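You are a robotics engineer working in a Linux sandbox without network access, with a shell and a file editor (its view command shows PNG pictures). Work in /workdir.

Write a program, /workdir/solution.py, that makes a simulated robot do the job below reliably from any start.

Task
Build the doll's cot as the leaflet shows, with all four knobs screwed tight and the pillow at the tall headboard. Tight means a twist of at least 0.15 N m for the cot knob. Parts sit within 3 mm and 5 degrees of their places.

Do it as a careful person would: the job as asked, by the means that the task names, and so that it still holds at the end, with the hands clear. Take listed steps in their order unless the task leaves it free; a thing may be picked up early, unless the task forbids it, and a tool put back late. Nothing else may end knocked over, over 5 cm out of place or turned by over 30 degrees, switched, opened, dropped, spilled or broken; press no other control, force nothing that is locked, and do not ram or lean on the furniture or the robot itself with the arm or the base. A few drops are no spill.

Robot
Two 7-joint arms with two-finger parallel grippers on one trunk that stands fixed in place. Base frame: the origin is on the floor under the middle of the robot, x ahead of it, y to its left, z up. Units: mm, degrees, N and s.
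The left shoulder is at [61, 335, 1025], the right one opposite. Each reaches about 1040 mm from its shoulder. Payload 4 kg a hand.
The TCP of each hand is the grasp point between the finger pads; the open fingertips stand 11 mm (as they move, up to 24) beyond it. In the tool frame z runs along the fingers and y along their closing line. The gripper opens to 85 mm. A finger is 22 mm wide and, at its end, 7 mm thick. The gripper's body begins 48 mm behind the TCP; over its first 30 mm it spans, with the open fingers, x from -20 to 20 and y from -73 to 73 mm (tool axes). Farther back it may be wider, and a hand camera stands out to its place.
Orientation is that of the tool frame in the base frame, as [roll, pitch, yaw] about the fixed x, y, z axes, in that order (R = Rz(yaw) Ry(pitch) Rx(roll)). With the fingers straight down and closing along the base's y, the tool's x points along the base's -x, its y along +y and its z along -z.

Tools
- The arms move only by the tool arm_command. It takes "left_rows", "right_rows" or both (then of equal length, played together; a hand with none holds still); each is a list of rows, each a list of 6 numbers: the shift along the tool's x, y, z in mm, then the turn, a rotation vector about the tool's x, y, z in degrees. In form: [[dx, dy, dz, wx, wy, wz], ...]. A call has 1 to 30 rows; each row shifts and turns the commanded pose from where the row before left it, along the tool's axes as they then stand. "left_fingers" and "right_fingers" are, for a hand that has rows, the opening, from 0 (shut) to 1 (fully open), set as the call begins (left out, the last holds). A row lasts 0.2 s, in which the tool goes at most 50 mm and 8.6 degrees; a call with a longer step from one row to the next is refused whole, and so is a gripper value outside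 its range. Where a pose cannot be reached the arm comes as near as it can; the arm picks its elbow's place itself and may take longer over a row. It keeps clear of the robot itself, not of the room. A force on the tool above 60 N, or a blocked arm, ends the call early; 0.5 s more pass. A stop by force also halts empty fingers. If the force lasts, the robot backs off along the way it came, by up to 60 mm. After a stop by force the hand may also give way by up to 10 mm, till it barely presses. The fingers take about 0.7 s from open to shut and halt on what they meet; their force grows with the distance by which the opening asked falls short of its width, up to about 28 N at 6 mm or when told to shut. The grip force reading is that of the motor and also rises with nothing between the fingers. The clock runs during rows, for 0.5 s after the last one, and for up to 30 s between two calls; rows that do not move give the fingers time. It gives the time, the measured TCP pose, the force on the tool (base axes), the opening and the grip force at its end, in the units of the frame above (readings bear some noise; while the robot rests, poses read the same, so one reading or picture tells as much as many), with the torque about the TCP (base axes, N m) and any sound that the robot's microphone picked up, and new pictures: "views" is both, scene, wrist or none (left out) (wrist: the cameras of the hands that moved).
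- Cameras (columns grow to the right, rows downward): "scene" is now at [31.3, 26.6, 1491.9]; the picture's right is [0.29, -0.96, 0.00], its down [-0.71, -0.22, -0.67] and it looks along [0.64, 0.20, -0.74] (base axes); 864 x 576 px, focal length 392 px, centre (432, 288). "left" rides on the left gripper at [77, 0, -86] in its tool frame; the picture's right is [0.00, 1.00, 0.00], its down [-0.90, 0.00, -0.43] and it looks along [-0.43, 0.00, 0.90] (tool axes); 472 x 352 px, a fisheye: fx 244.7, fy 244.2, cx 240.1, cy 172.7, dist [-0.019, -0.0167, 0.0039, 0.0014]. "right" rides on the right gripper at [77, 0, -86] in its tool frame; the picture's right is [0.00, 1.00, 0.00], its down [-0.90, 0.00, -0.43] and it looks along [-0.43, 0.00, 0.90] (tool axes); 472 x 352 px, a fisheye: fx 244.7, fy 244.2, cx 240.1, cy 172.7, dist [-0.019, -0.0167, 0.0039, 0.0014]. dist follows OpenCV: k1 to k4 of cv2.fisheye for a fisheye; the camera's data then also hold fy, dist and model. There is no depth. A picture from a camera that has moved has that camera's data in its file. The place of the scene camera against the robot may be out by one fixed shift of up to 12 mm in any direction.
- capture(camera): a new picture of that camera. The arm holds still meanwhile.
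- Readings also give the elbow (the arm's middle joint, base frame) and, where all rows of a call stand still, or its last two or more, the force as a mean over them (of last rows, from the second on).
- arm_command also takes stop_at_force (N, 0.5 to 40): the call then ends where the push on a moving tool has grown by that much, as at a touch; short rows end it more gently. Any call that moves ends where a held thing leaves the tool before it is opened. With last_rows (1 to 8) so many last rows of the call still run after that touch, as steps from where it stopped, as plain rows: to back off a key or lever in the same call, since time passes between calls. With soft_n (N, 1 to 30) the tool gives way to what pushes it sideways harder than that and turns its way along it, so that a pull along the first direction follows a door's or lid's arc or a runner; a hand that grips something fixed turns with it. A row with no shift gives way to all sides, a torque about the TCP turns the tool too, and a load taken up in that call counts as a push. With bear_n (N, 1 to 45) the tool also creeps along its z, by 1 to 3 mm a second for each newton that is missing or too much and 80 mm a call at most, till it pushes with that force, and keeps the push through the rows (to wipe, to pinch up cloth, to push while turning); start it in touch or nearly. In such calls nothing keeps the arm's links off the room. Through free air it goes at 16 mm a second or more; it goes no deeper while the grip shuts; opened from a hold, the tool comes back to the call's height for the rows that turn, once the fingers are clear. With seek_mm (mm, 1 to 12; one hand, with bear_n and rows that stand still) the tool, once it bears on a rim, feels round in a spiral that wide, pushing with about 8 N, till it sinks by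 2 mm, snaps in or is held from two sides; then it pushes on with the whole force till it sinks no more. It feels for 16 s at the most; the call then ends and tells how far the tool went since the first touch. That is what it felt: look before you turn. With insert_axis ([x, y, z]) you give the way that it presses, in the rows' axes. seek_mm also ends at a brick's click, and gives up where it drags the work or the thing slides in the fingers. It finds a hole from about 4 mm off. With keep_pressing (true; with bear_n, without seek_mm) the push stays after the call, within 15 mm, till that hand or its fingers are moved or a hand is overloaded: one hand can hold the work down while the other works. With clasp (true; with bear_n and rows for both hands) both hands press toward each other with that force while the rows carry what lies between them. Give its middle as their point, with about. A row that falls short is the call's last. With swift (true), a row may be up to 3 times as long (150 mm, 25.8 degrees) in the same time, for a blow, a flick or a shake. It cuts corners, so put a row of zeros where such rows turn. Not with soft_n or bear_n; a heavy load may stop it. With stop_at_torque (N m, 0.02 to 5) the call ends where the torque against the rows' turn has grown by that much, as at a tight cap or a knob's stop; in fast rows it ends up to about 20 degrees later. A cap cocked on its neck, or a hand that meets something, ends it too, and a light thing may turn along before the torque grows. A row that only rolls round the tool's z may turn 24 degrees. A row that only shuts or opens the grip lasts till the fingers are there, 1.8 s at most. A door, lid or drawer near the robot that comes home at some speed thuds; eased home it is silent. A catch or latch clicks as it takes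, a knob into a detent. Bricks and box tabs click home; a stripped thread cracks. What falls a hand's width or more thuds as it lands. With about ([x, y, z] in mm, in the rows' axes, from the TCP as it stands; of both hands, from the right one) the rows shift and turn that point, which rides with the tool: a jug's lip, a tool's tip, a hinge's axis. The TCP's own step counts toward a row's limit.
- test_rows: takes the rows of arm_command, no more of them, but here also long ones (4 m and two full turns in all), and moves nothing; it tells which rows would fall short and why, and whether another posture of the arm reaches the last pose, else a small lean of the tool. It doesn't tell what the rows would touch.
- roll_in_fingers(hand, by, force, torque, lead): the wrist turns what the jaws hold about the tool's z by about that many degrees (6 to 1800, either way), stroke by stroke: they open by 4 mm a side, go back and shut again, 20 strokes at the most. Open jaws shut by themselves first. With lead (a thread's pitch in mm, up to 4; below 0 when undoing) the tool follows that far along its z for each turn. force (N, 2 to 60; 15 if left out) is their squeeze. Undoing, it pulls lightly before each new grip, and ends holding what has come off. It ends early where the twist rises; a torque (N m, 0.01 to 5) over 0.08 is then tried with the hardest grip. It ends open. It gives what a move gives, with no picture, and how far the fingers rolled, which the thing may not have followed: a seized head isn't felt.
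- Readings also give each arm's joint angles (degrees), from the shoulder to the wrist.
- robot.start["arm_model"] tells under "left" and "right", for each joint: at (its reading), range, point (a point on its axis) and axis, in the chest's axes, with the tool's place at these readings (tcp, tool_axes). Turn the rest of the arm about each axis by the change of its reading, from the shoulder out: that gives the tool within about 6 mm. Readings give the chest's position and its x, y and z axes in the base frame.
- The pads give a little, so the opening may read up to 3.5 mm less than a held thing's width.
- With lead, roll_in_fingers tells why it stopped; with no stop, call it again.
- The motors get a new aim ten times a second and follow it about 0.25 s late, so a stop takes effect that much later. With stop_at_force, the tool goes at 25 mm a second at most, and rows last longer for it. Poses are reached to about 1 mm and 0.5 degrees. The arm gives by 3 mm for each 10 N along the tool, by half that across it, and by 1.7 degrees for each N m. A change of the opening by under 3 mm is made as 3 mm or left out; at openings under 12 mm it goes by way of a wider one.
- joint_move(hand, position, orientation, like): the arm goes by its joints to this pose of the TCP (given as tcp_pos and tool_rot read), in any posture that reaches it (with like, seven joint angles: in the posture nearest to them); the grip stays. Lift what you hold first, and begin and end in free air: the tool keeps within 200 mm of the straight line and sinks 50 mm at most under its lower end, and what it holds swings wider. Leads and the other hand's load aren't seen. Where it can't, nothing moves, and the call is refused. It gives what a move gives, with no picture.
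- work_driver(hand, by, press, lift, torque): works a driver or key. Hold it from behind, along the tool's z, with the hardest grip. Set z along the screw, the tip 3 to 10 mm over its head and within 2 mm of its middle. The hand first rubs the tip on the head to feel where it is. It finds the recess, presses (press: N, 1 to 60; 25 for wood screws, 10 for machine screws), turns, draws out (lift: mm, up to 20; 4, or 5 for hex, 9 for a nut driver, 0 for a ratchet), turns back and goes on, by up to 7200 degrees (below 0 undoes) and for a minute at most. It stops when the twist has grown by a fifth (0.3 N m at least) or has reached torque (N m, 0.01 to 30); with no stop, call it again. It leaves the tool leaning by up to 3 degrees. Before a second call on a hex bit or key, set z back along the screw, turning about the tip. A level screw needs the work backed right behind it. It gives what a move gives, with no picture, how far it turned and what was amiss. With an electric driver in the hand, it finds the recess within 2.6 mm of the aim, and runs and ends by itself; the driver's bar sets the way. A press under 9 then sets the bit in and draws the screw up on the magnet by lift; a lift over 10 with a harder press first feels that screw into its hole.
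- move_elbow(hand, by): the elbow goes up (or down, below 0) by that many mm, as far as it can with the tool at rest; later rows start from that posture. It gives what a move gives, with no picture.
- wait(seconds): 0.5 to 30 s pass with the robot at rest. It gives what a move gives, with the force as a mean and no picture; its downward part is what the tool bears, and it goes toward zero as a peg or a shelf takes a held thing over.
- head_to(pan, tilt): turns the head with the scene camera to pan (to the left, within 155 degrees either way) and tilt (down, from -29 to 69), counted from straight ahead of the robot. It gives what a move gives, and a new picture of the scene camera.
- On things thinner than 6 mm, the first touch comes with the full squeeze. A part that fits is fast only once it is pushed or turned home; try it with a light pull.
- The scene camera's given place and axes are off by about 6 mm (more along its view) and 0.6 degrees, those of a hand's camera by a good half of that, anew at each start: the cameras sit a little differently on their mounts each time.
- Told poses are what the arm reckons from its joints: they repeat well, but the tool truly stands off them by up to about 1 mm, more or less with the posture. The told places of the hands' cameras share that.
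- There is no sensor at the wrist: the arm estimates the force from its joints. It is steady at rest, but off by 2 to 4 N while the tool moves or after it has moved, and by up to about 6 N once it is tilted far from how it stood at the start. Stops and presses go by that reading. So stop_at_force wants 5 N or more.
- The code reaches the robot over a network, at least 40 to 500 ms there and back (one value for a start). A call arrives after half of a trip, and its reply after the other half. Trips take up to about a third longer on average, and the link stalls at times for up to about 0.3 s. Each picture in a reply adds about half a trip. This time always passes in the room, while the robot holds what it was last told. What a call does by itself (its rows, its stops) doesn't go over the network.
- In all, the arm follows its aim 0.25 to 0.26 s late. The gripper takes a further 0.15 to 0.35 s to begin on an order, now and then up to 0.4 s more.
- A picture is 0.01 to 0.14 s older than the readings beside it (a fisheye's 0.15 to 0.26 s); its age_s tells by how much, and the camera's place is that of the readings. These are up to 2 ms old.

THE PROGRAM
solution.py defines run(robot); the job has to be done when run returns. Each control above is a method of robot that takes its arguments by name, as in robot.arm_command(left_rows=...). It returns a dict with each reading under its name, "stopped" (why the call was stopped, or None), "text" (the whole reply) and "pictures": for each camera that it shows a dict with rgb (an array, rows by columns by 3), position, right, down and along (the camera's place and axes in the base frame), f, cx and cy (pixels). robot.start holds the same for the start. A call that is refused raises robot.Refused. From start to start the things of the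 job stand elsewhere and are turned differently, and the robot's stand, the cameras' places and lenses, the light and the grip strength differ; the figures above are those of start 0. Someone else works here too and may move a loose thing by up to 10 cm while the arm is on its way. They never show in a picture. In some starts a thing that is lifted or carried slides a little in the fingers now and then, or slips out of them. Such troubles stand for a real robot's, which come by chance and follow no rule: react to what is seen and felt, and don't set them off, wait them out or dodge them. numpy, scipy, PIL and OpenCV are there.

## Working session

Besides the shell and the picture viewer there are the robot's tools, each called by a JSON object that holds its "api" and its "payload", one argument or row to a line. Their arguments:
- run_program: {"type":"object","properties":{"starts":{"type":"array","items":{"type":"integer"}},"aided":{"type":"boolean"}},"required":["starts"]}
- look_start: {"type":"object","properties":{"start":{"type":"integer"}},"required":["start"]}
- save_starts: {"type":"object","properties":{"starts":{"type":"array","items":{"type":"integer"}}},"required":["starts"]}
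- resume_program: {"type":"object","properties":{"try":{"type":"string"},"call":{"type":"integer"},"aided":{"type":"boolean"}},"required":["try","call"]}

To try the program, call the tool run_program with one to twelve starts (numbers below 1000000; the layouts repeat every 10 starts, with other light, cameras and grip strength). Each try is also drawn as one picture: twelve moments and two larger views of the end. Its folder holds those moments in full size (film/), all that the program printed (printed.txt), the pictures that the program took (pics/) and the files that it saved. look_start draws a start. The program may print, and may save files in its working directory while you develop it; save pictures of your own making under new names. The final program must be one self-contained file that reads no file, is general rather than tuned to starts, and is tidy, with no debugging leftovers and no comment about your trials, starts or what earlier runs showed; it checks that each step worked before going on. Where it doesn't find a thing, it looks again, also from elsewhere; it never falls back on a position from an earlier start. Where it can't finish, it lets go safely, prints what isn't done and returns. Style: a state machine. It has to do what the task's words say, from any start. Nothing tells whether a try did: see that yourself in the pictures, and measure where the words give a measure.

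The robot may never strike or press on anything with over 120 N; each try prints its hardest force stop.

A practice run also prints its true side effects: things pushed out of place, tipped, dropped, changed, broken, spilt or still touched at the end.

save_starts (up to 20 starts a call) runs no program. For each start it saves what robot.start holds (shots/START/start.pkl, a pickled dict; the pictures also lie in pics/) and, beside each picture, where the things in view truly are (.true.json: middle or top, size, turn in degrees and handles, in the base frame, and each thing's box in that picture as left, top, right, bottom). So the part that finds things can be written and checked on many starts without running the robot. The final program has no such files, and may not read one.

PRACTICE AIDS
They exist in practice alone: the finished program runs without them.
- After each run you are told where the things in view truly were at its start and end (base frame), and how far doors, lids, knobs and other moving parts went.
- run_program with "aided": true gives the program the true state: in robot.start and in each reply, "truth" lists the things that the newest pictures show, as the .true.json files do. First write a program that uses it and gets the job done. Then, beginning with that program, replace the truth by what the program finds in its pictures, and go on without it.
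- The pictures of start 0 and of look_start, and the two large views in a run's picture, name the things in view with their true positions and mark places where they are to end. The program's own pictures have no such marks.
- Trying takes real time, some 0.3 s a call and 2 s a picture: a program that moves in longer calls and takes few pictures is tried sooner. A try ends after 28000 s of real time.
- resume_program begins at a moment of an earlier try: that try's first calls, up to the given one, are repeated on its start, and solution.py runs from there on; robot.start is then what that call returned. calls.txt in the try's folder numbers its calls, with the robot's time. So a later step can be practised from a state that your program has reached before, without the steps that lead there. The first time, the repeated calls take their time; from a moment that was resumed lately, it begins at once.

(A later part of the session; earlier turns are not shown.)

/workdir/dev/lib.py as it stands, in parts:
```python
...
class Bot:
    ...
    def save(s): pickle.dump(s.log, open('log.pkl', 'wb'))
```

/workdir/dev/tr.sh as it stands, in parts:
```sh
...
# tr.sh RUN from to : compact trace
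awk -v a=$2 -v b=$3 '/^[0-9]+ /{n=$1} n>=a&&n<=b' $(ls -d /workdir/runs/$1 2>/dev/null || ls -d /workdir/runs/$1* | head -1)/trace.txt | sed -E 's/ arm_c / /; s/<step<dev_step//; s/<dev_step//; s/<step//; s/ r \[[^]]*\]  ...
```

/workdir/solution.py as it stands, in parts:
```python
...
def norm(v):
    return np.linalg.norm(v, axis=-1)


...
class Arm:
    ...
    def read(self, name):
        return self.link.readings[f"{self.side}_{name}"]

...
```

{"api": "run_program", "payload": {
  "starts": [103,104,105,106,107,108,109,110,111,112]
}}

```text
start 103: the program ran to its end; ended at 2119 s after 1018 calls; force stops 0; side effects: none; picture: runs/054_start103/film.png
truly, at the start (base frame, mm): cot base middle [780.0, 239.0, 764.0], turned 2.0 degrees; cot headboard middle [816.0, 544.0, 748.0], turned -172.0 degrees; cot footboard middle [803.0, 3.0, 748.0], turned -152.0 degrees; cot spindle middle [580.0, 565.0, 798.0], turned -90.0 degrees; cot spindle middle [580.0, 525.0, 798.0], turned -90.0 degrees; cot spindle middle [580.0, 485.0, 798.0], turned -90.0 degrees; cot spindle middle [580.0, 445.0, 798.0], turned -90.0 degrees; cot spindle middle [620.0, 565.0, 798.0], turned -90.0 degrees; cot spindle middle [620.0, 525.0, 798.0], turned -90.0 degrees; cot spindle middle [620.0, 485.0, 798.0], turned -90.0 degrees; cot spindle middle [620.0, 445.0, 798.0], turned -90.0 degrees; cot rail middle [545.0, 230.0, 747.0], turned -82.0 degrees; cot rail middle [609.0, 260.0, 747.0], turned -87.0 degrees; cot pillow middle [588.0, -109.0, 751.0], turned -98.0 degrees; cot knob middle [686.0, 117.0, 754.0], turned 94.0 degrees; cot knob middle [569.0, 38.0, 754.0], turned 47.0 degrees
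truly, at the end (base frame, mm): cot base middle [619.0, 264.0, 764.0], turned -88.0 degrees; cot headboard middle [622.0, 142.0, 828.0], turned -88.0 degrees; cot footboard middle [615.0, 386.0, 820.0], turned 92.0 degrees; cot spindle middle [551.0, 334.0, 814.0], turned -88.0 degrees; cot spindle middle [553.0, 238.0, 814.0], turned -88.0 degrees; cot spindle middle [683.0, 338.0, 814.0], turned -88.0 degrees; cot spindle middle [685.0, 242.0, 814.0], turned -87.0 degrees; cot spindle middle [552.0, 286.0, 814.0], turned -88.0 degrees; cot spindle middle [555.0, 190.0, 814.0], turned -88.0 degrees; cot spindle middle [684.0, 290.0, 814.0], turned -88.0 degrees; cot spindle middle [687.0, 194.0, 814.0], turned -88.0 degrees; cot rail middle [553.0, 262.0, 864.0], turned 92.0 degrees; cot rail middle [685.0, 266.0, 864.0], turned 92.0 degrees; cot pillow middle [620.0, 180.0, 799.0], turned -88.0 degrees; cot knob middle [681.0, 388.0, 886.0], turned 41.0 degrees; cot knob middle [549.0, 384.0, 886.0], turned 98.0 degrees
The cot is built.

start 104: the program ran to its end; ended at 2087 s after 1005 calls; force stops 0; side effects: none; picture: runs/054_start104/film.png
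truly, at the start (base frame, mm): cot base middle [762.0, 248.0, 764.0], turned 72.0 degrees; cot headboard middle [780.0, 531.0, 748.0], turned 176.0 degrees; cot footboard middle [830.0, -10.0, 748.0], turned -178.0 degrees; cot spindle middle [580.0, 565.0, 798.0], turned -90.0 degrees; cot spindle middle [580.0, 525.0, 798.0], turned -90.0 degrees; cot spindle middle [580.0, 485.0, 798.0], turned -90.0 degrees; cot spindle middle [580.0, 445.0, 798.0], turned -90.0 degrees; cot spindle middle [620.0, 565.0, 798.0], turned -90.0 degrees; cot spindle middle [620.0, 525.0, 798.0], turned -90.0 degrees; cot spindle middle [620.0, 485.0, 798.0], turned -90.0 degrees; cot spindle middle [620.0, 445.0, 798.0], turned -90.0 degrees; cot rail middle [554.0, 271.0, 747.0], turned -78.0 degrees; cot rail middle [620.0, 250.0, 747.0], turned -90.0 degrees; cot pillow middle [574.0, -70.0, 751.0], turned 100.0 degrees; cot knob middle [565.0, 71.0, 754.0], turned -98.0 degrees; cot knob middle [614.0, 37.0, 754.0], turned -172.0 degrees
truly, at the end (base frame, mm): cot base middle [623.0, 265.0, 764.0], turned 90.0 degrees; cot headboard middle [624.0, 143.0, 828.0], turned -90.0 degrees; cot footboard middle [622.0, 387.0, 820.0], turned 90.0 degrees; cot spindle middle [556.0, 337.0, 814.0], turned -90.0 degrees; cot spindle middle [557.0, 240.0, 814.0], turned -90.0 degrees; cot spindle middle [689.0, 337.0, 814.0], turned -90.0 degrees; cot spindle middle [689.0, 241.0, 814.0], turned -90.0 degrees; cot spindle middle [557.0, 288.0, 814.0], turned -90.0 degrees; cot spindle middle [557.0, 193.0, 814.0], turned -90.0 degrees; cot spindle middle [689.0, 289.0, 814.0], turned -89.0 degrees; cot spindle middle [689.0, 193.0, 814.0], turned -90.0 degrees; cot rail middle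 [557.0, 264.0, 864.0], turned 91.0 degrees; cot rail middle [689.0, 265.0, 864.0], turned 90.0 degrees; cot pillow middle [623.0, 182.0, 799.0], turned 90.0 degrees; cot knob middle [556.0, 386.0, 886.0], turned -80.0 degrees; cot knob middle [558.0, 143.0, 886.0], turned 175.0 degrees
fetch_rail: the rail is out of the left hand's reach
The cot is built.

start 105: the program ran to its end; ended at 2590 s after 1179 calls; force stops 0; side effects: none; picture: runs/054_start105/film.png
truly, at the start (base frame, mm): cot base middle [776.0, 226.0, 764.0], turned -87.0 degrees; cot headboard middle [776.0, 521.0, 748.0], turned 159.0 degrees; cot footboard middle [737.0, -38.0, 748.0], turned -161.0 degrees; cot spindle middle [580.0, 565.0, 798.0], turned -90.0 degrees; cot spindle middle [580.0, 525.0, 798.0], turned -90.0 degrees; cot spindle middle [580.0, 485.0, 798.0], turned -90.0 degrees; cot spindle middle [580.0, 445.0, 798.0], turned -90.0 degrees; cot spindle middle [620.0, 565.0, 798.0], turned -90.0 degrees; cot spindle middle [620.0, 525.0, 798.0], turned -90.0 degrees; cot spindle middle [620.0, 485.0, 798.0], turned -90.0 degrees; cot spindle middle [620.0, 445.0, 798.0], turned -90.0 degrees; cot rail middle [531.0, 296.0, 747.0], turned -91.0 degrees; cot rail middle [651.0, 307.0, 747.0], turned -92.0 degrees; cot pillow middle [585.0, -81.0, 751.0], turned 114.0 degrees; cot knob middle [566.0, 80.0, 754.0], turned -162.0 degrees; cot knob middle [543.0, 4.0, 754.0], turned 177.0 degrees
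truly, at the end (base frame, mm): cot base middle [623.0, 264.0, 764.0], turned -88.0 degrees; cot headboard middle [629.0, 142.0, 828.0], turned -88.0 degrees; cot footboard middle [618.0, 386.0, 820.0], turned 93.0 degrees; cot spindle middle [555.0, 333.0, 814.0], turned -87.0 degrees; cot spindle middle [559.0, 238.0, 814.0], turned -88.0 degrees; cot spindle middle [686.0, 339.0, 814.0], turned -88.0 degrees; cot spindle middle [690.0, 243.0, 814.0], turned -88.0 degrees; cot spindle middle [557.0, 286.0, 814.0], turned -88.0 degrees; cot spindle middle [561.0, 190.0, 814.0], turned -87.0 degrees; cot spindle middle [688.0, 291.0, 814.0], turned -88.0 degrees; cot spindle middle [692.0, 196.0, 814.0], turned -88.0 degrees; cot rail middle [558.0, 261.0, 864.0], turned 93.0 degrees; cot rail middle [689.0, 267.0, 864.0], turned -88.0 degrees; cot pillow middle [627.0, 181.0, 799.0], turned 93.0 degrees; cot knob middle [552.0, 383.0, 886.0], turned -166.0 degrees; cot knob middle [684.0, 389.0, 886.0], turned 164.0 degrees
fetch_spindle: the grip does not hold
fetch_spindle: the grip does not hold
fetch_knob: the grip does not hold
The cot is built.

start 106: the program ran to its end; ended at 2405 s after 974 calls; force stops 0; side effects: none; picture: runs/054_start106/film.png
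truly, at the start (base frame, mm): cot base middle [779.0, 288.0, 764.0], turned 2.0 degrees; cot headboard middle [736.0, 548.0, 748.0], turned 168.0 degrees; cot footboard middle [809.0, -13.0, 748.0], turned -162.0 degrees; cot spindle middle [580.0, 565.0, 798.0], turned -90.0 degrees; cot spindle middle [580.0, 525.0, 798.0], turned -90.0 degrees; cot spindle middle [580.0, 485.0, 798.0], turned -90.0 degrees; cot spindle middle [580.0, 445.0, 798.0], turned -90.0 degrees; cot spindle middle [620.0, 565.0, 798.0], turned -90.0 degrees; cot spindle middle [620.0, 525.0, 798.0], turned -90.0 degrees; cot spindle middle [620.0, 485.0, 798.0], turned -90.0 degrees; cot spindle middle [620.0, 445.0, 798.0], turned -90.0 degrees; cot rail middle [533.0, 266.0, 747.0], turned -91.0 degrees; cot rail middle [599.0, 286.0, 747.0], turned -82.0 degrees; cot pillow middle [644.0, -87.0, 751.0], turned -179.0 degrees; cot knob middle [616.0, 0.0, 754.0], turned -24.0 degrees; cot knob middle [542.0, 33.0, 754.0], turned -62.0 degrees
truly, at the end (base frame, mm): cot base middle [618.0, 264.0, 764.0], turned -88.0 degrees; cot headboard middle [621.0, 142.0, 828.0], turned -88.0 degrees; cot footboard middle [614.0, 385.0, 820.0], turned 92.0 degrees; cot spindle middle [550.0, 334.0, 814.0], turned -88.0 degrees; cot spindle middle [552.0, 238.0, 814.0], turned -89.0 degrees; cot spindle middle [681.0, 337.0, 814.0], turned -89.0 degrees; cot spindle middle [684.0, 242.0, 814.0], turned -89.0 degrees; cot spindle middle [551.0, 286.0, 814.0], turned -88.0 degrees; cot spindle middle [554.0, 190.0, 814.0], turned -89.0 degrees; cot spindle middle [683.0, 289.0, 814.0], turned -88.0 degrees; cot spindle middle [686.0, 193.0, 814.0], turned -88.0 degrees; cot rail middle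 [552.0, 261.0, 864.0], turned 92.0 degrees; cot rail middle [683.0, 265.0, 864.0], turned 92.0 degrees; cot pillow middle [619.0, 179.0, 799.0], turned -88.0 degrees; cot knob middle [687.0, 144.0, 886.0], turned -37.0 degrees; cot knob middle [548.0, 384.0, 886.0], turned -77.0 degrees
The cot is built.

start 107: the program ran to its end; ended at 2063 s after 1027 calls; force stops 0; side effects: none; picture: runs/054_start107/film.png
truly, at the start (base frame, mm): cot base middle [807.0, 230.0, 764.0], turned 98.0 degrees; cot headboard middle [752.0, 539.0, 748.0], turned -165.0 degrees; cot footboard middle [823.0, -25.0, 748.0], turned -154.0 degrees; cot spindle middle [580.0, 565.0, 798.0], turned -90.0 degrees; cot spindle middle [580.0, 525.0, 798.0], turned -90.0 degrees; cot spindle middle [580.0, 485.0, 798.0], turned -90.0 degrees; cot spindle middle [580.0, 445.0, 798.0], turned -90.0 degrees; cot spindle middle [620.0, 565.0, 798.0], turned -90.0 degrees; cot spindle middle [620.0, 525.0, 798.0], turned -90.0 degrees; cot spindle middle [620.0, 485.0, 798.0], turned -90.0 degrees; cot spindle middle [620.0, 445.0, 798.0], turned -90.0 degrees; cot rail middle [535.0, 215.0, 747.0], turned -89.0 degrees; cot rail middle [577.0, 261.0, 747.0], turned -93.0 degrees; cot pillow middle [652.0, -94.0, 751.0], turned 44.0 degrees; cot knob middle [643.0, 18.0, 754.0], turned -72.0 degrees; cot knob middle [572.0, -35.0, 754.0], turned -175.0 degrees
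truly, at the end (base frame, mm): cot base middle [633.0, 270.0, 764.0], turned 89.0 degrees; cot headboard middle [632.0, 148.0, 828.0], turned -90.0 degrees; cot footboard middle [634.0, 392.0, 820.0], turned 89.0 degrees; cot spindle middle [568.0, 342.0, 814.0], turned -91.0 degrees; cot spindle middle [567.0, 246.0, 814.0], turned -91.0 degrees; cot spindle middle [700.0, 341.0, 814.0], turned -91.0 degrees; cot spindle middle [699.0, 245.0, 814.0], turned -91.0 degrees; cot spindle middle [567.0, 294.0, 814.0], turned -91.0 degrees; cot spindle middle [566.0, 198.0, 814.0], turned -91.0 degrees; cot spindle middle [699.0, 293.0, 814.0], turned -91.0 degrees; cot spindle middle [699.0, 197.0, 814.0], turned -91.0 degrees; cot rail middle [699.0, 269.0, 864.0], turned 90.0 degrees; cot rail middle [567.0, 270.0, 864.0], turned 89.0 degrees; cot pillow middle [632.0, 186.0, 799.0], turned 90.0 degrees; cot knob middle [566.0, 148.0, 886.0], turned -79.0 degrees; cot knob middle [700.0, 391.0, 886.0], turned 157.0 degrees
fetch_knob: the knob is not between the fingers
The cot is built.

start 108: the program ran to its end; ended at 2190 s after 1030 calls; force stops 0; side effects: none; picture: runs/054_start108/film.png
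truly, at the start (base frame, mm): cot base middle [789.0, 234.0, 764.0], turned 0.0 degrees; cot headboard middle [765.0, 527.0, 748.0], turned -150.0 degrees; cot footboard middle [818.0, 42.0, 748.0], turned -159.0 degrees; cot spindle middle [580.0, 565.0, 798.0], turned -90.0 degrees; cot spindle middle [580.0, 525.0, 798.0], turned -90.0 degrees; cot spindle middle [580.0, 485.0, 798.0], turned -90.0 degrees; cot spindle middle [580.0, 445.0, 798.0], turned -90.0 degrees; cot spindle middle [620.0, 565.0, 798.0], turned -90.0 degrees; cot spindle middle [620.0, 525.0, 798.0], turned -90.0 degrees; cot spindle middle [620.0, 485.0, 798.0], turned -90.0 degrees; cot spindle middle [620.0, 445.0, 798.0], turned -90.0 degrees; cot rail middle [563.0, 265.0, 747.0], turned 95.0 degrees; cot rail middle [609.0, 224.0, 747.0], turned -91.0 degrees; cot pillow middle [600.0, -58.0, 751.0], turned -93.0 degrees; cot knob middle [589.0, 0.0, 754.0], turned -66.0 degrees; cot knob middle [650.0, 121.0, 754.0], turned 167.0 degrees
truly, at the end (base frame, mm): cot base middle [623.0, 265.0, 764.0], turned -88.0 degrees; cot headboard middle [627.0, 143.0, 828.0], turned -88.0 degrees; cot footboard middle [619.0, 387.0, 820.0], turned 92.0 degrees; cot spindle middle [555.0, 335.0, 814.0], turned -88.0 degrees; cot spindle middle [558.0, 239.0, 814.0], turned -71.0 degrees; cot spindle middle [686.0, 339.0, 814.0], turned -65.0 degrees; cot spindle middle [690.0, 243.0, 814.0], turned -88.0 degrees; cot spindle middle [556.0, 287.0, 814.0], turned -89.0 degrees; cot spindle middle [560.0, 191.0, 814.0], turned -88.0 degrees; cot spindle middle [688.0, 292.0, 814.0], turned -88.0 degrees; cot spindle middle [691.0, 195.0, 814.0], turned -88.0 degrees; cot rail middle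 [557.0, 263.0, 864.0], turned -88.0 degrees; cot rail middle [689.0, 267.0, 864.0], turned 92.0 degrees; cot pillow middle [625.0, 182.0, 799.0], turned -88.0 degrees; cot knob middle [561.0, 141.0, 886.0], turned -15.0 degrees; cot knob middle [553.0, 384.0, 886.0], turned 130.0 degrees
The cot is built.

start 109: the program ran to its end; ended at 2061 s after 1001 calls; force stops 0; side effects: none; picture: runs/054_start109/film.png
truly, at the start (base frame, mm): cot base middle [739.0, 268.0, 764.0], turned -89.0 degrees; cot headboard middle [811.0, 508.0, 748.0], turned -171.0 degrees; cot footboard middle [826.0, -28.0, 748.0], turned -177.0 degrees; cot spindle middle [580.0, 565.0, 798.0], turned -90.0 degrees; cot spindle middle [580.0, 525.0, 798.0], turned -90.0 degrees; cot spindle middle [580.0, 485.0, 798.0], turned -90.0 degrees; cot spindle middle [580.0, 445.0, 798.0], turned -90.0 degrees; cot spindle middle [620.0, 565.0, 798.0], turned -90.0 degrees; cot spindle middle [620.0, 525.0, 798.0], turned -90.0 degrees; cot spindle middle [620.0, 485.0, 798.0], turned -90.0 degrees; cot spindle middle [620.0, 445.0, 798.0], turned -90.0 degrees; cot rail middle [550.0, 258.0, 747.0], turned -81.0 degrees; cot rail middle [632.0, 143.0, 747.0], turned -90.0 degrees; cot pillow middle [564.0, -94.0, 751.0], turned 42.0 degrees; cot knob middle [550.0, 63.0, 754.0], turned -166.0 degrees; cot knob middle [689.0, -53.0, 754.0], turned -93.0 degrees
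truly, at the end (base frame, mm): cot base middle [622.0, 265.0, 764.0], turned -88.0 degrees; cot headboard middle [627.0, 143.0, 828.0], turned -88.0 degrees; cot footboard middle [617.0, 387.0, 820.0], turned 92.0 degrees; cot spindle middle [553.0, 335.0, 814.0], turned -87.0 degrees; cot spindle middle [557.0, 239.0, 814.0], turned -87.0 degrees; cot spindle middle [685.0, 340.0, 814.0], turned -88.0 degrees; cot spindle middle [689.0, 244.0, 814.0], turned -87.0 degrees; cot spindle middle [555.0, 287.0, 814.0], turned -88.0 degrees; cot spindle middle [559.0, 191.0, 814.0], turned -88.0 degrees; cot spindle middle [687.0, 292.0, 814.0], turned -87.0 degrees; cot spindle middle [691.0, 196.0, 814.0], turned -88.0 degrees; cot rail middle [556.0, 263.0, 864.0], turned 92.0 degrees; cot rail middle [688.0, 268.0, 864.0], turned -88.0 degrees; cot pillow middle [625.0, 183.0, 799.0], turned 93.0 degrees; cot knob middle [551.0, 384.0, 886.0], turned -151.0 degrees; cot knob middle [683.0, 390.0, 886.0], turned -111.0 degrees
The cot is built.

start 110: the program ran to its end; ended at 2284 s after 1039 calls; force stops 0; side effects: none; picture: runs/054_start110/film.png
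truly, at the start (base frame, mm): cot base middle [803.0, 255.0, 764.0], turned -98.0 degrees; cot headboard middle [749.0, 549.0, 748.0], turned -168.0 degrees; cot footboard middle [829.0, -23.0, 748.0], turned -147.0 degrees; cot spindle middle [580.0, 565.0, 798.0], turned -90.0 degrees; cot spindle middle [580.0, 525.0, 798.0], turned -90.0 degrees; cot spindle middle [580.0, 485.0, 798.0], turned -90.0 degrees; cot spindle middle [580.0, 445.0, 798.0], turned -90.0 degrees; cot spindle middle [620.0, 565.0, 798.0], turned -90.0 degrees; cot spindle middle [620.0, 525.0, 798.0], turned -90.0 degrees; cot spindle middle [620.0, 485.0, 798.0], turned -90.0 degrees; cot spindle middle [620.0, 445.0, 798.0], turned -90.0 degrees; cot rail middle [555.0, 241.0, 747.0], turned -78.0 degrees; cot rail middle [632.0, 232.0, 747.0], turned 95.0 degrees; cot pillow middle [641.0, -93.0, 751.0], turned -64.0 degrees; cot knob middle [538.0, 73.0, 754.0], turned 165.0 degrees; cot knob middle [556.0, -6.0, 754.0], turned -109.0 degrees
truly, at the end (base frame, mm): cot base middle [623.0, 266.0, 764.0], turned -89.0 degrees; cot headboard middle [626.0, 144.0, 828.0], turned -89.0 degrees; cot footboard middle [620.0, 388.0, 820.0], turned 91.0 degrees; cot spindle middle [556.0, 337.0, 814.0], turned -89.0 degrees; cot spindle middle [558.0, 241.0, 814.0], turned -89.0 degrees; cot spindle middle [688.0, 340.0, 814.0], turned -89.0 degrees; cot spindle middle [690.0, 244.0, 814.0], turned -66.0 degrees; cot spindle middle [557.0, 289.0, 814.0], turned -89.0 degrees; cot spindle middle [559.0, 193.0, 814.0], turned -89.0 degrees; cot spindle middle [689.0, 292.0, 814.0], turned -89.0 degrees; cot spindle middle [690.0, 196.0, 814.0], turned -89.0 degrees; cot rail middle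 [557.0, 265.0, 864.0], turned 91.0 degrees; cot rail middle [689.0, 268.0, 864.0], turned -89.0 degrees; cot pillow middle [624.0, 183.0, 799.0], turned -89.0 degrees; cot knob middle [554.0, 387.0, 886.0], turned -172.0 degrees; cot knob middle [686.0, 390.0, 886.0], turned -125.0 degrees
clear_way: the grip does not hold
fetch_rail: the fingers met something over the rail
The cot is built.

start 111: the program ran to its end; ended at 2463 s after 1022 calls; force stops 0; side effects: none; picture: runs/054_start111/film.png
truly, at the start (base frame, mm): cot base middle [735.0, 249.0, 764.0], turned -91.0 degrees; cot headboard middle [775.0, 521.0, 748.0], turned -176.0 degrees; cot footboard middle [764.0, -11.0, 748.0], turned 153.0 degrees; cot spindle middle [580.0, 565.0, 798.0], turned -90.0 degrees; cot spindle middle [580.0, 525.0, 798.0], turned -90.0 degrees; cot spindle middle [580.0, 485.0, 798.0], turned -90.0 degrees; cot spindle middle [580.0, 445.0, 798.0], turned -90.0 degrees; cot spindle middle [620.0, 565.0, 798.0], turned -90.0 degrees; cot spindle middle [620.0, 525.0, 798.0], turned -90.0 degrees; cot spindle middle [620.0, 485.0, 798.0], turned -90.0 degrees; cot spindle middle [620.0, 445.0, 798.0], turned -90.0 degrees; cot rail middle [575.0, 248.0, 747.0], turned -91.0 degrees; cot rail middle [616.0, 248.0, 747.0], turned -93.0 degrees; cot pillow middle [601.0, -153.0, 751.0], turned 114.0 degrees; cot knob middle [598.0, -7.0, 754.0], turned -113.0 degrees; cot knob middle [535.0, 69.0, 754.0], turned -106.0 degrees
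truly, at the end (base frame, mm): cot base middle [623.0, 266.0, 764.0], turned -88.0 degrees; cot headboard middle [627.0, 145.0, 828.0], turned -88.0 degrees; cot footboard middle [618.0, 388.0, 820.0], turned 92.0 degrees; cot spindle middle [554.0, 336.0, 814.0], turned -89.0 degrees; cot spindle middle [558.0, 240.0, 814.0], turned -111.0 degrees; cot spindle middle [686.0, 341.0, 814.0], turned -88.0 degrees; cot spindle middle [690.0, 245.0, 814.0], turned -71.0 degrees; cot spindle middle [556.0, 288.0, 814.0], turned -88.0 degrees; cot spindle middle [560.0, 192.0, 814.0], turned -88.0 degrees; cot spindle middle [688.0, 293.0, 814.0], turned -88.0 degrees; cot spindle middle [692.0, 197.0, 814.0], turned -63.0 degrees; cot rail middle [556.0, 264.0, 864.0], turned 92.0 degrees; cot rail middle [688.0, 269.0, 864.0], turned 92.0 degrees; cot pillow middle [625.0, 183.0, 799.0], turned 93.0 degrees; cot knob middle [684.0, 391.0, 886.0], turned -140.0 degrees; cot knob middle [552.0, 385.0, 886.0], turned -79.0 degrees
The cot is built.

start 112: the program ran to its end; ended at 2218 s after 1107 calls; force stops 0; side effects: none; picture: runs/054_start112/film.png
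truly, at the start (base frame, mm): cot base middle [734.0, 256.0, 764.0], turned -94.0 degrees; cot headboard middle [771.0, 552.0, 748.0], turned -174.0 degrees; cot footboard middle [893.0, -17.0, 748.0], turned -147.0 degrees; cot spindle middle [580.0, 565.0, 798.0], turned -90.0 degrees; cot spindle middle [580.0, 525.0, 798.0], turned -90.0 degrees; cot spindle middle [580.0, 485.0, 798.0], turned -90.0 degrees; cot spindle middle [580.0, 445.0, 798.0], turned -90.0 degrees; cot spindle middle [620.0, 565.0, 798.0], turned -90.0 degrees; cot spindle middle [620.0, 525.0, 798.0], turned -90.0 degrees; cot spindle middle [620.0, 485.0, 798.0], turned -90.0 degrees; cot spindle middle [620.0, 445.0, 798.0], turned -90.0 degrees; cot rail middle [564.0, 210.0, 747.0], turned -98.0 degrees; cot rail middle [620.0, 250.0, 747.0], turned -90.0 degrees; cot pillow middle [650.0, -159.0, 751.0], turned 13.0 degrees; cot knob middle [635.0, -49.0, 754.0], turned -161.0 degrees; cot knob middle [580.0, 0.0, 754.0], turned -7.0 degrees
truly, at the end (base frame, mm): cot base middle [621.0, 266.0, 764.0], turned -89.0 degrees; cot headboard middle [624.0, 144.0, 828.0], turned -88.0 degrees; cot footboard middle [617.0, 388.0, 820.0], turned 91.0 degrees; cot spindle middle [554.0, 336.0, 814.0], turned -89.0 degrees; cot spindle middle [556.0, 240.0, 814.0], turned -89.0 degrees; cot spindle middle [685.0, 339.0, 814.0], turned -67.0 degrees; cot spindle middle [688.0, 244.0, 814.0], turned -89.0 degrees; cot spindle middle [555.0, 288.0, 814.0], turned -89.0 degrees; cot spindle middle [557.0, 192.0, 814.0], turned -89.0 degrees; cot spindle middle [686.0, 292.0, 814.0], turned -89.0 degrees; cot spindle middle [689.0, 196.0, 814.0], turned -88.0 degrees; cot rail middle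 [686.0, 267.0, 864.0], turned 92.0 degrees; cot rail middle [555.0, 265.0, 864.0], turned 92.0 degrees; cot pillow middle [623.0, 184.0, 799.0], turned -88.0 degrees; cot knob middle [558.0, 142.0, 886.0], turned -168.0 degrees; cot knob middle [552.0, 387.0, 886.0], turned -15.0 degrees
clear_way: the grip does not hold
fetch_pillow: the grip does not hold
fetch_pillow: the left hand was stopped: stopped in row 2 (left hand): the held thing left the tool; the commanded pose is now the measured one
The cot is built.
```

```bash
cd /workdir; cmp solution.py old/final_054.py && echo same; ls runs/054_start103 runs/054_start103/film | head -40; python -c "
from PIL import Image; import glob
print(Image.open('runs/054_start103/film.png').size, [(f,Image.open(f).size) for f in sorted(glob.glob('runs/054_start103/film/*.png'))[-3:]])"
```

```text
same
runs/054_start103:
calls.txt
film
film.png
pics
printed.txt
solution.py

runs/054_start103/film:
00_0s.png
01_53s.png
02_118s.png
03_191s.png
04_299s.png
05_461s.png
06_708s.png
07_875s.png
08_1083s.png
09_1343s.png
10_1748s.png
11_2119s.png
(1280, 1000) [('runs/054_start103/film/09_1343s.png', (640, 400)), ('runs/054_start103/film/10_1748s.png', (640, 400)), ('runs/054_start103/film/11_2119s.png', (640, 400))]
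```

```bash
cd /workdir && ls runs/054_start103/pics | tail -4; tail -5 runs/054_start103/calls.txt | cut -c1-200; python - <<'E'
from PIL import Image, ImageDraw
import glob
W=Image.new('RGB',(5*378,2*282))
for i,s in enumerate(range(103,113)):
    f=sorted(glob.glob(f'runs/054_start{s}/pics/*left.png'),key=lambda f:int(f.split('/')[-1].split('_')[0]))[-1]
    im=Image.open(f).convert('RGB').resize((378,282),Image.LANCZOS); ImageDraw.Draw(im).text((4,4),str(s),fill='yellow')
    W.paste(im,(i%5*378,i//5*282))
W.save('pics/end054_wrist.png')
E
```

```text
920_left.json
920_left.png
924_left.json
924_left.png
1014 2112.6 s arm_command
1015 2114.9 s arm_command
1016 2115.7 s arm_command
1017 2116.7 s arm_command
1018 2119.1 s joint_move
```

View /workdir/runs/054_start112/film.png

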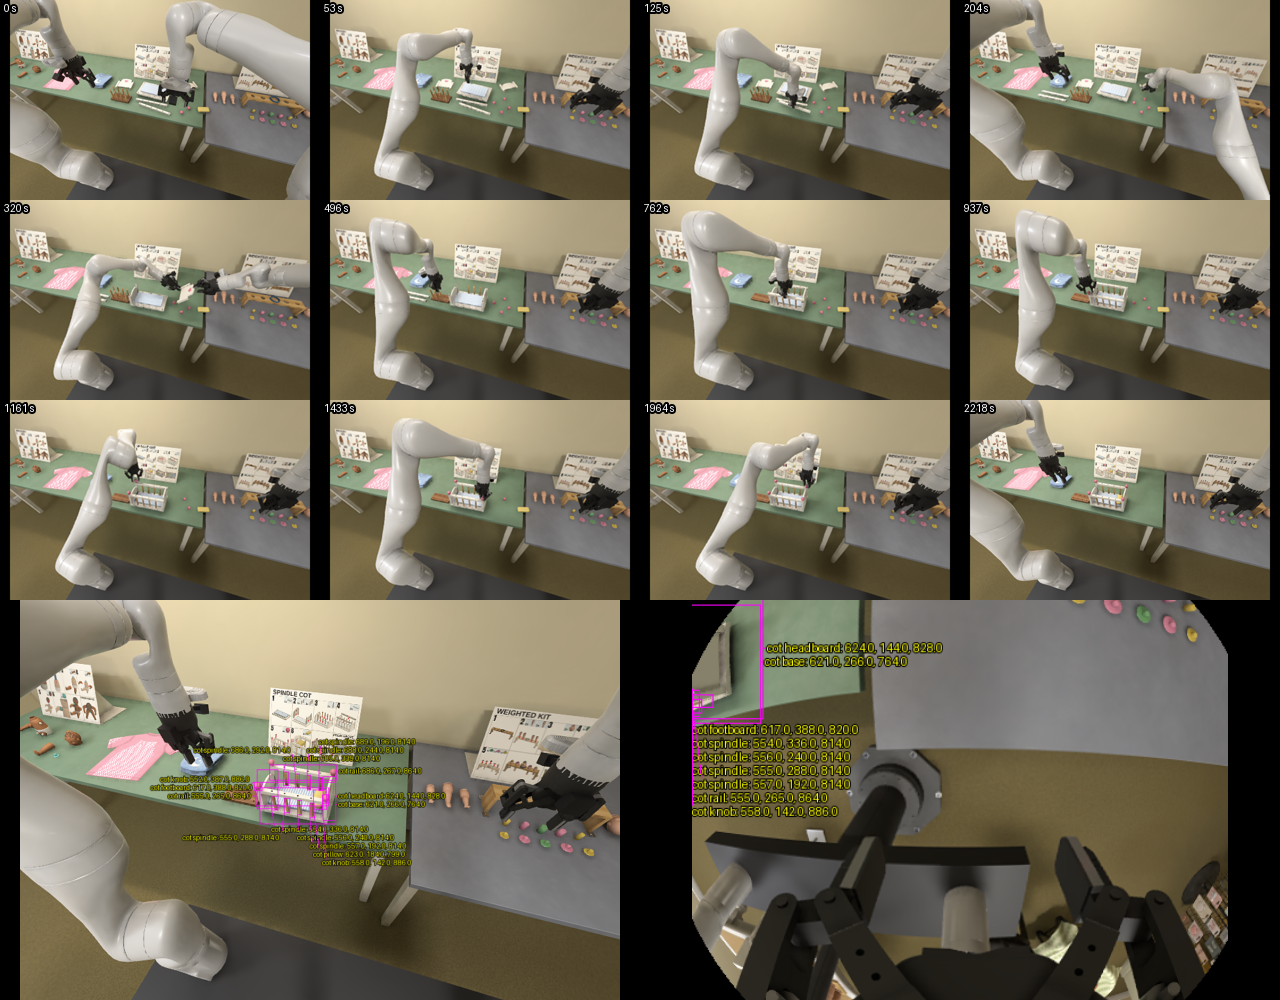

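```bash
cd /workdir && python - <<'E'
from PIL import Image, ImageDraw
import glob
W=Image.new('RGB',(5*378,2*282))
for i,s in enumerate(range(103,113)):
    f=sorted(glob.glob(f'runs/054_start{s}/film/*.png'))[-1]
    im=Image.open(f).convert('RGB').crop((195,125,375,259)).resize((378,282),Image.LANCZOS); ImageDraw.Draw(im).text((4,4),str(s),fill='red')
    W.paste(im,(i%5*378,i//5*282))
W.save('pics/end054_scene.png')
E
```

```text
(no output)
```

View /workdir/pics/end054_scene.png

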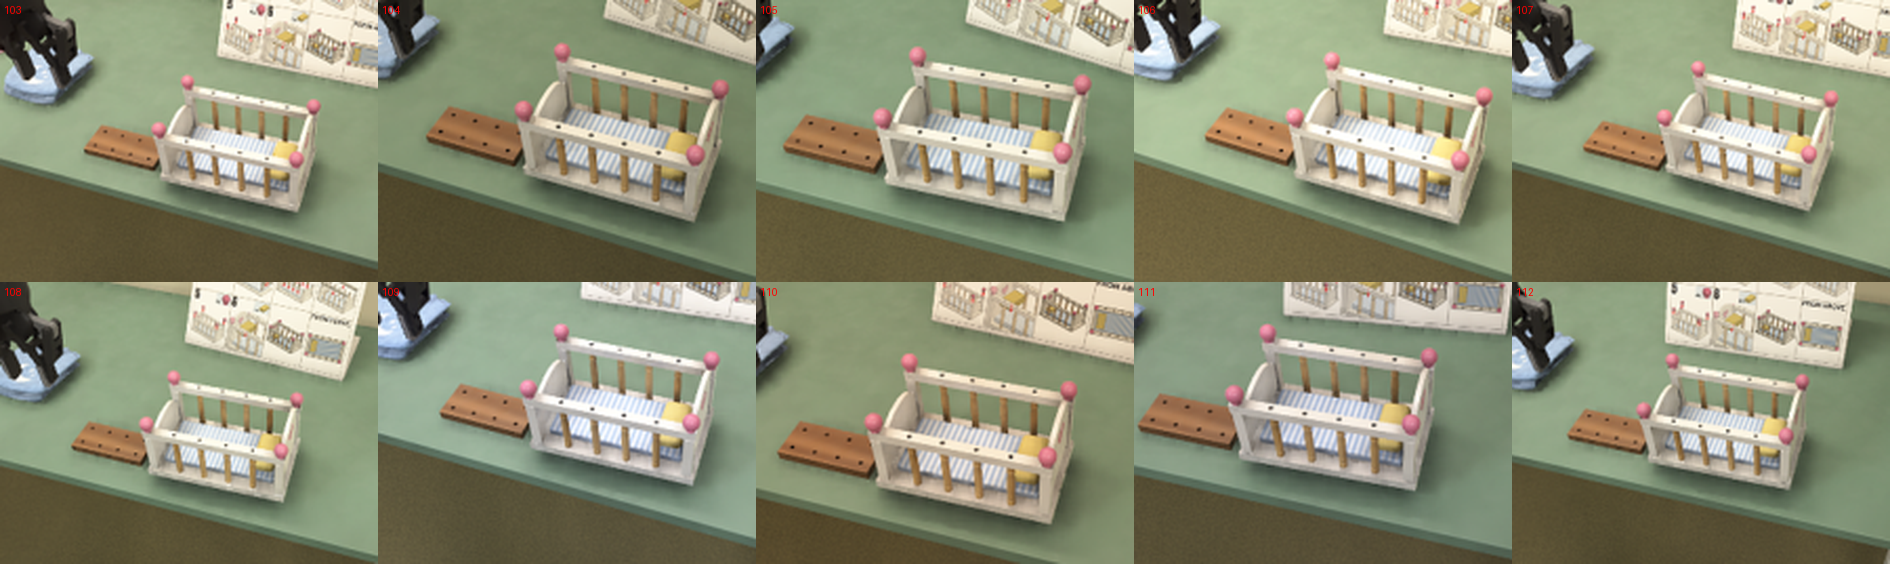

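View /workdir/pics/end054_wrist.png

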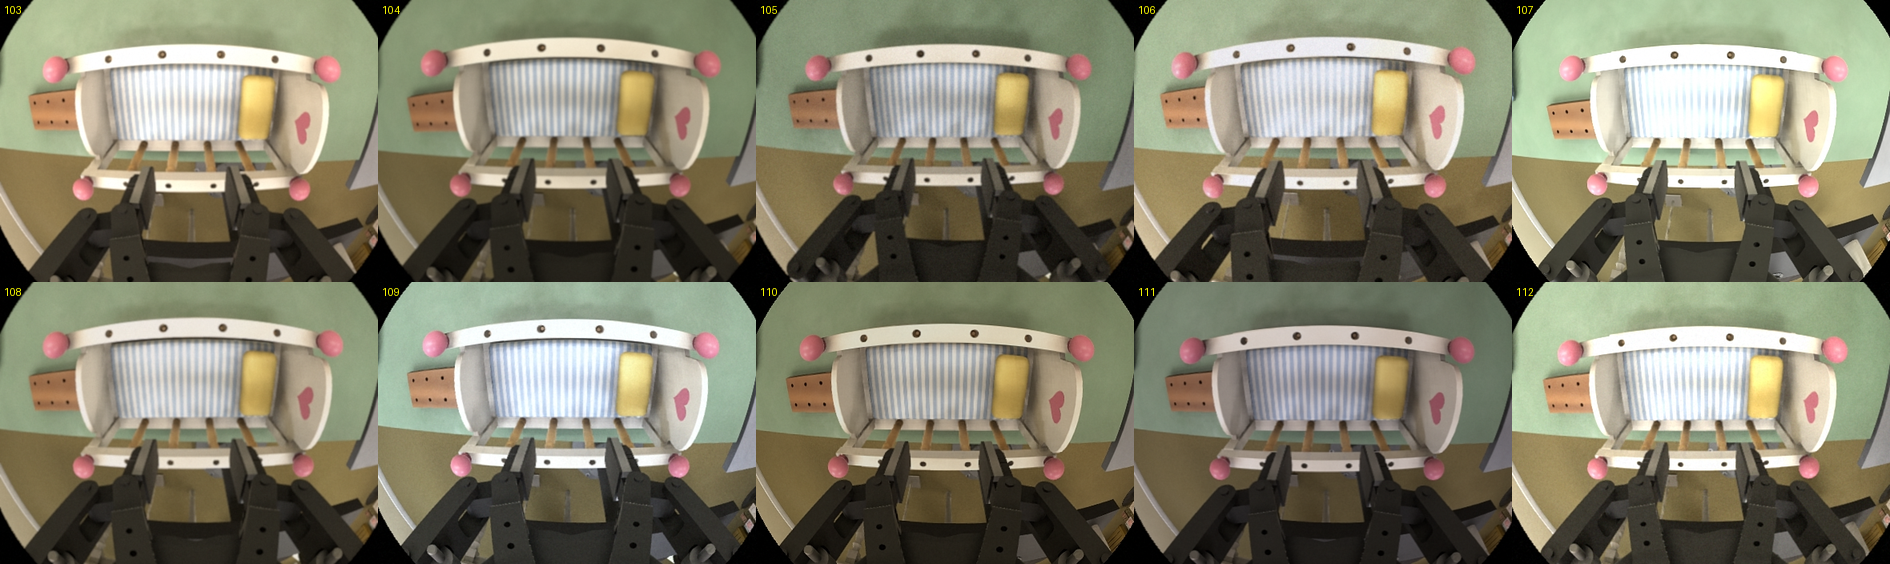

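```bash
cd /workdir && python - <<'E'
import numpy as np, glob, re
# head, foot, pillow centre, pillow yaw (true end values of run 054)
D={103:((622,142),(615,386),(620,180),-88),104:((624,143),(622,387),(623,182),90),105:((629,142),(618,386),(627,181),93),106:((621,142),(614,385),(619,179),-88),
107:((632,148),(634,392),(632,186),90),108:((627,143),(619,387),(625,182),-88),109:((627,143),(617,387),(625,183),93),110:((626,144),(620,388),(624,183),-89),
111:((627,145),(618,388),(625,183),93),112:((624,144),(617,388),(623,184),-88)}
for s,(h,f,p,yaw) in D.items():
    h,f,p=map(np.array,(h,f,p)); u=(f-h)/np.linalg.norm(f-h); d=p-(h+f)/2
    print(s,'pillow off along %.1f across %.1f turn %.1f'%(d@u+83,u[0]*d[1]-u[1]*d[0],(yaw-np.degrees(np.arctan2(u[1],u[0]))+90)%180-90))
for r in sorted(glob.glob('runs/052_*')+glob.glob('runs/053_*')):
    t=open(r+'/trace.txt').read()
    hard=re.findall(r'## hard (\S+) (\S+)',t); high=re.findall(r'## knob high (\S+)',t)
    if hard: print(r[5:],'grip',hard[0][1],'twist',[round(abs(float(a)),2) for a,_ in hard],'high',high)
E
cmp solution.py runs/054_start112/solution.py && echo "solution.py = tested file"; grep -nEi "start [0-9]|trial|run 0|debug|truth|pickle|open\(" solution.py; grep -n "print(" solution.py
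```

```text
103 pillow off along -1.0 across 0.9 turn 0.4
104 pillow off along 0.0 across 0.7 turn -0.5
105 pillow off along -0.1 across 0.2 turn 0.4
106 pillow off along -1.5 across 0.9 turn 0.3
107 pillow off along -1.0 across 0.3 turn 0.5
108 pillow off along -0.0 across 0.7 turn 0.1
109 pillow off along 0.9 across 0.4 turn 0.7
110 pillow off along 0.0 across 1.0 turn -0.4
111 pillow off along -0.5 across 0.6 turn 0.9
112 pillow off along 1.0 across -0.1 turn 0.4
052_start79 grip 39.0 twist [0.27, 0.28, 0.21, 0.3] high ['-0.2', '-0.1', '-0.2', '-0.3']
052_start80 grip 35.2 twist [0.14, 0.33, 0.07, 0.32] high ['-0.8', '-0.9', '-0.9', '-0.7']
052_start81 grip 41.1 twist [0.34, 0.33, 0.39, 0.38] high ['-1.1', '-1.2', '-1.2', '-0.9']
052_start82 grip 39.1 twist [0.15, 0.29, 0.11, 0.34] high ['-0.5', '-0.5', '-0.4', '-0.6']
052_start83 grip 28.9 twist [0.29, 0.11, 0.35, 0.31] high ['-0.9', '-0.8', '-0.9', '-0.8']
052_start84 grip 31.6 twist [0.3, 0.36, 0.04, 0.3] high ['-0.6', '-0.6', '-0.7', '-0.7']
052_start85 grip 27.7 twist [0.29, 0.15, 0.02, 0.29] high ['-0.6', '-0.6', '-0.7', '-0.5']
052_start86 grip 25.2 twist [0.0, 0.17, 0.1, 0.13] high ['-0.8', '-0.7', '-0.7', '-0.6']
052_start87 grip 23.4 twist [0.03, 0.22, 0.28, 0.18] high ['-0.4', '-0.5', '-0.1', '-0.4']
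052_start88 grip 25.9 twist [0.33, 0.34, 0.35, 0.33] high ['-0.4', '-0.2', '-0.3', '-0.3']
052_start89 grip 21.0 twist [0.17, 0.24, 0.22, 0.42] high ['-0.4', '-0.6', '-0.4', '-0.6']
052_start90 grip 23.7 twist [0.08, 0.05, 0.25, 0.15] high ['-0.5', '-0.6', '-0.5', '-0.6']
053_start100 grip 26.8 twist [0.34, 0.36, 0.32, 0.17] high ['-0.8', '-1.1', '-0.7', '-0.7']
053_start101 grip 43.7 twist [0.18, 0.03, 0.0, 0.13] high ['-1.4', '-1.3', '-1.4', '-1.4']
053_start91 grip 28.9 twist [0.18, 0.23, 0.12, 0.31] high ['-0.7', '-0.5', '-0.5', '-0.5']
053_start92 grip 41.8 twist [0.47, 0.62, 0.52, 0.53] high ['-1.7', '-1.6', '-1.7', '-1.8']
053_start93 grip 44.7 twist [0.6, 0.5, 0.56, 0.15] high ['-0.8', '-1.0', '-0.8', '-1.0']
053_start94 grip 25.9 twist [0.11, 0.2, 0.27, 0.23] high ['-0.7', '-0.9', '-0.9', '-0.6']
053_start95 grip 26.2 twist [0.01, 0.33, 0.13, 0.17] high ['-0.6', '-0.8', '-0.7', '-0.8']
053_start96 grip 27.5 twist [0.12, 0.35, 0.08, 0.02] high ['0.2', '0.0', '0.0', '-0.1']
053_start97 grip 23.9 twist [0.18, 0.02, 0.18, 0.15] high ['-0.6', '-0.5', '-0.6', '-0.8']
053_start98 grip 37.5 twist [0.39, 0.28, 0.34, 0.16] high ['-0.6', '-0.5', '-0.5', '-0.5']
solution.py = tested file
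1104:                print(f"{self.state}: {trouble}")
1628:    print("Not done: " + ", ".join(job.undone()) if job.undone() else "The cot is built.")
```

```bash
cd /workdir && grep -l "knob" dev/t*.py | xargs grep -l "yaw'\]\|hard" | tail -5; cat dev/t56.py | head -40; echo ----; cat dev/t57.py | head -40; n=$(grep -n "## hard" runs/053_start97/trace.txt | sed -n 2p | cut -d: -f1); sed -n "$((n-8)),$((n+6))p" runs/053_start97/trace.txt | sed -E 's/ arm_c / /; s/<step<dev_step//; s/(left|right)_//g; s/ j \[[^]]*\]//' | cut -c1-260
```

```text
dev/t29.py
dev/t57.py
dev/t65.py
import glob,re,sys,collections
import numpy as np
# margins: fit supports by caller, highs by state
S=collections.defaultdict(list); H=collections.defaultdict(list); N=collections.defaultdict(list)
for d in sorted(sum([glob.glob(f'/workdir/runs/{r}_*') for r in sys.argv[1:]],[])):
    src='';st='';n=0;cnt=0
    for line in open(d+'/trace.txt'):
        w=line.split()
        if w and w[0].isdigit(): n=int(w[0]); src=w[4]
        elif '## == ' in line:
            if cnt: N[st].append((cnt,d[-7:],n))
            st=w[-1]; cnt=0
        elif w and w[0]=='fit':
            if 'find' in src or 'seek' in src or 'calib' in src or 'overview' in src: continue
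            name=line.split('fit ')[1].split(' s=')[0]; s=float(line.split(' s=')[1].split()[0])
            S[(st,name,src.split('<')[1])].append((s,d[-7:],n))
        elif '## high' in line:
            cnt+=1; H[st].append(float(line.split('[')[1].split(']')[0].split()[2]))
for k,v in sorted(S.items()):
    v.sort(); print(k,len(v),'med',v[len(v)//2][0],' '.join(f'{s}({d[-2:]}:{n})' for s,d,n in v[:5]))
for k,v in N.items(): print(k,collections.Counter(c for c,_,_ in v),sorted(v)[-3:])
----
import glob,re,sys
import numpy as np
for d in sorted(sum([glob.glob(f'/workdir/runs/{r}_*') for r in sys.argv[1:]],[])):
    lines=open(d+'/trace.txt').read().split('\n'); out=[]
    M=lambda l: eval(l[l.index(' M [')+3:l.index(' op ')])[2]
    for i,l in enumerate(lines):
        if '## hard' in l:
            out.append((float(l.split()[-1]),M(lines[i-3]),M(lines[i-2]),M(lines[i-1]),M(lines[i+1])))
    if not out: continue
    o=np.array(out)
    # true yaw of listed knobs from engagement to end
    K={}
    for l in lines:
        if 'truth' in l:
            for j,m in enumerate(re.findall(r'knob\((\d+),(-?\d+),(\d+)\)@([-\d.]+)/',l)):
                x,y,z,yaw=map(float,m)
                if z>880: K.setdefault((x>620,y>265),[]).append((z,yaw))
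    base=[float(m) for l in lines if 'truth' in l for m in re.findall(r'base\([^)]*\)@([-\d.]+)',l)]
    past=[round((v[0][1]-v[-1][1]+180)%360-180) for v in K.values() if v[0][0]>886]
    print(d[-11:],'grip',o[:,0].mean().round(1),'hard-open',(o[:,3]-o[:,4]).round(2),'hard-before',(o[:,3]-o[:,1]).round(2),'past',past)
708 1509.7 l move<screw  p [687.9, 390.5, 905.9] r [-179.8, 0.1, 32.2] F [0.2, 0.0, 0.6] M [0.05, -0.05, -0.02] op 36.1 0.0  
709 1525.7 l roll_ screw {'by': 60.0, 'force': 15, 'torque': 0.2, 'lead': 1.0} p [688.0, 390.5, 905.4] r [-179.8, 0.1, 10.0] F [-0.1, 0.0, 0.6] M [0.03, 0.05, -0.02] op 36.1 0.1  {'fingers rolled': 60.0, 'strokes': 2}
710 1527.1 l move<screw  p [688.1, 390.7, 905.7] r [-179.9, 0.1, 31.8] F [-0.9, 0.0, -0.5] M [-0.05, -0.05, 0.02] op 36.1 0.0  
711 1539.0 l roll_ screw {'by': 60.0, 'force': 15, 'torque': 0.2, 'lead': 1.0} p [688.3, 390.4, 905.8] r [-179.8, 0.1, 24.3] F [0.5, -0.4, -0.1] M [0.11, 0.01, -0.03] op 36.9 0.2 the twist at the wrist rose to the torque asked for {'fingers rolled': 2.0, 'stro
  ## roll 8 the twist at the wrist rose to the torque asked for 2.0
712 1540.0 l move<screw  p [687.2, 390.3, 905.4] r [-179.8, 0.1, 31.7] F [0.3, -0.8, 0.6] M [0.05, -0.14, 0.09] op 36.9 0.1  
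713 1541.4 l grip<screw {'fingers': 0.0} p [687.5, 390.2, 905.8] r [-179.8, 0.1, 31.6] F [0.5, -0.8, 0.4] M [0.01, -0.2, 0.13] op 24.7 23.9  
714 1543.9 l roll<screw  p [688.1, 390.5, 905.4] r [-180.0, 0.1, -10.0] F [-0.3, 0.2, -0.2] M [-0.06, -0.01, -0.02] op 24.3 23.5  
  ## hard -0.02 23.5
715 1545.5 l grip<screw {'fingers': 0.4117647058823529} p [688.2, 390.4, 905.5] r [-180.0, 0.1, -10.0] F [-0.1, 0.6, -0.2] M [-0.07, 0.01, -0.09] op 35.0 0.0  
716 1547.3 l move<screw  p [687.0, 390.1, 905.7] r [179.8, -0.1, 31.8] F [0.2, 1.1, -0.1] M [-0.1, 0.11, 0.0] op 35.0 0.0  
717 1560.5 l roll_ screw {'by': 60.0, 'force': 15, 'torque': 0.2, 'lead': 1.0} p [686.9, 389.7, 905.4] r [179.9, -0.1, 13.5] F [-0.2, 0.2, 0.1] M [-0.02, 0.01, -0.06] op 36.9 0.1 the twist at the wrist rose to the torque asked for {'fingers rolled': 2.0, 'stro
  ## roll 9 the twist at the wrist rose to the torque asked for 2.0
718 1562.0 l move<screw  p [688.3, 389.9, 938.0] r [179.8, -0.2, 32.2] F [-0.6, -0.3, -1.2] M [0.09, -0.14, -0.03] op 36.9 0.1  
719 1563.5 l grip<screw {'fingers': 0.0} p [688.3, 389.9, 938.0] r [179.8, -0.2, 32.1] F [-0.5, -0.3, -0.9] M [0.09, -0.12, -0.02] op 0.0 19.7  
```

```bash
cd /workdir && python dev/t57.py 052 053 | sed -E 's/ hard-open.*past/ past/'; grep -h "## roll" runs/05[23]_*/trace.txt | sed -E 's/## roll [0-9]+ //; s/ [-0-9.]+$//' | sort | uniq -c; cmp solution.py old/final_054.py && echo unchanged
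```

```text
052_start79 grip 38.7 past [38, 50]
052_start80 grip 34.7 past [40, 54]
052_start81 grip 40.8 past [69, 53]
052_start82 grip 39.5 past [47, 59]
052_start83 grip 28.8 past [39, 42]
052_start84 grip 31.8 past [41, 47]
052_start85 grip 27.9 past [39, 38]
052_start86 grip 24.7 past [40, 36]
052_start87 grip 23.7 past [33, 38]
052_start88 grip 25.7 past [69, 46]
052_start89 grip 20.9 past [34, 33, 36]
052_start90 grip 24.0 past [36, 36]
53_start100 grip 27.0 past [37, 36]
53_start101 grip 44.1 past [57, 48]
053_start91 grip 29.0 past [37, 45]
053_start92 grip 41.8 past [39, 36]
053_start93 grip 44.8 past [40, 56]
053_start94 grip 25.7 past [37, 33]
053_start95 grip 25.8 past [38, 40]
053_start96 grip 27.6 past [42, 39]
053_start97 grip 23.8 past [35, 37]
053_start98 grip 37.8 past [51, 73]
    176   the twist at the wrist rose to the torque asked for
unchanged
```

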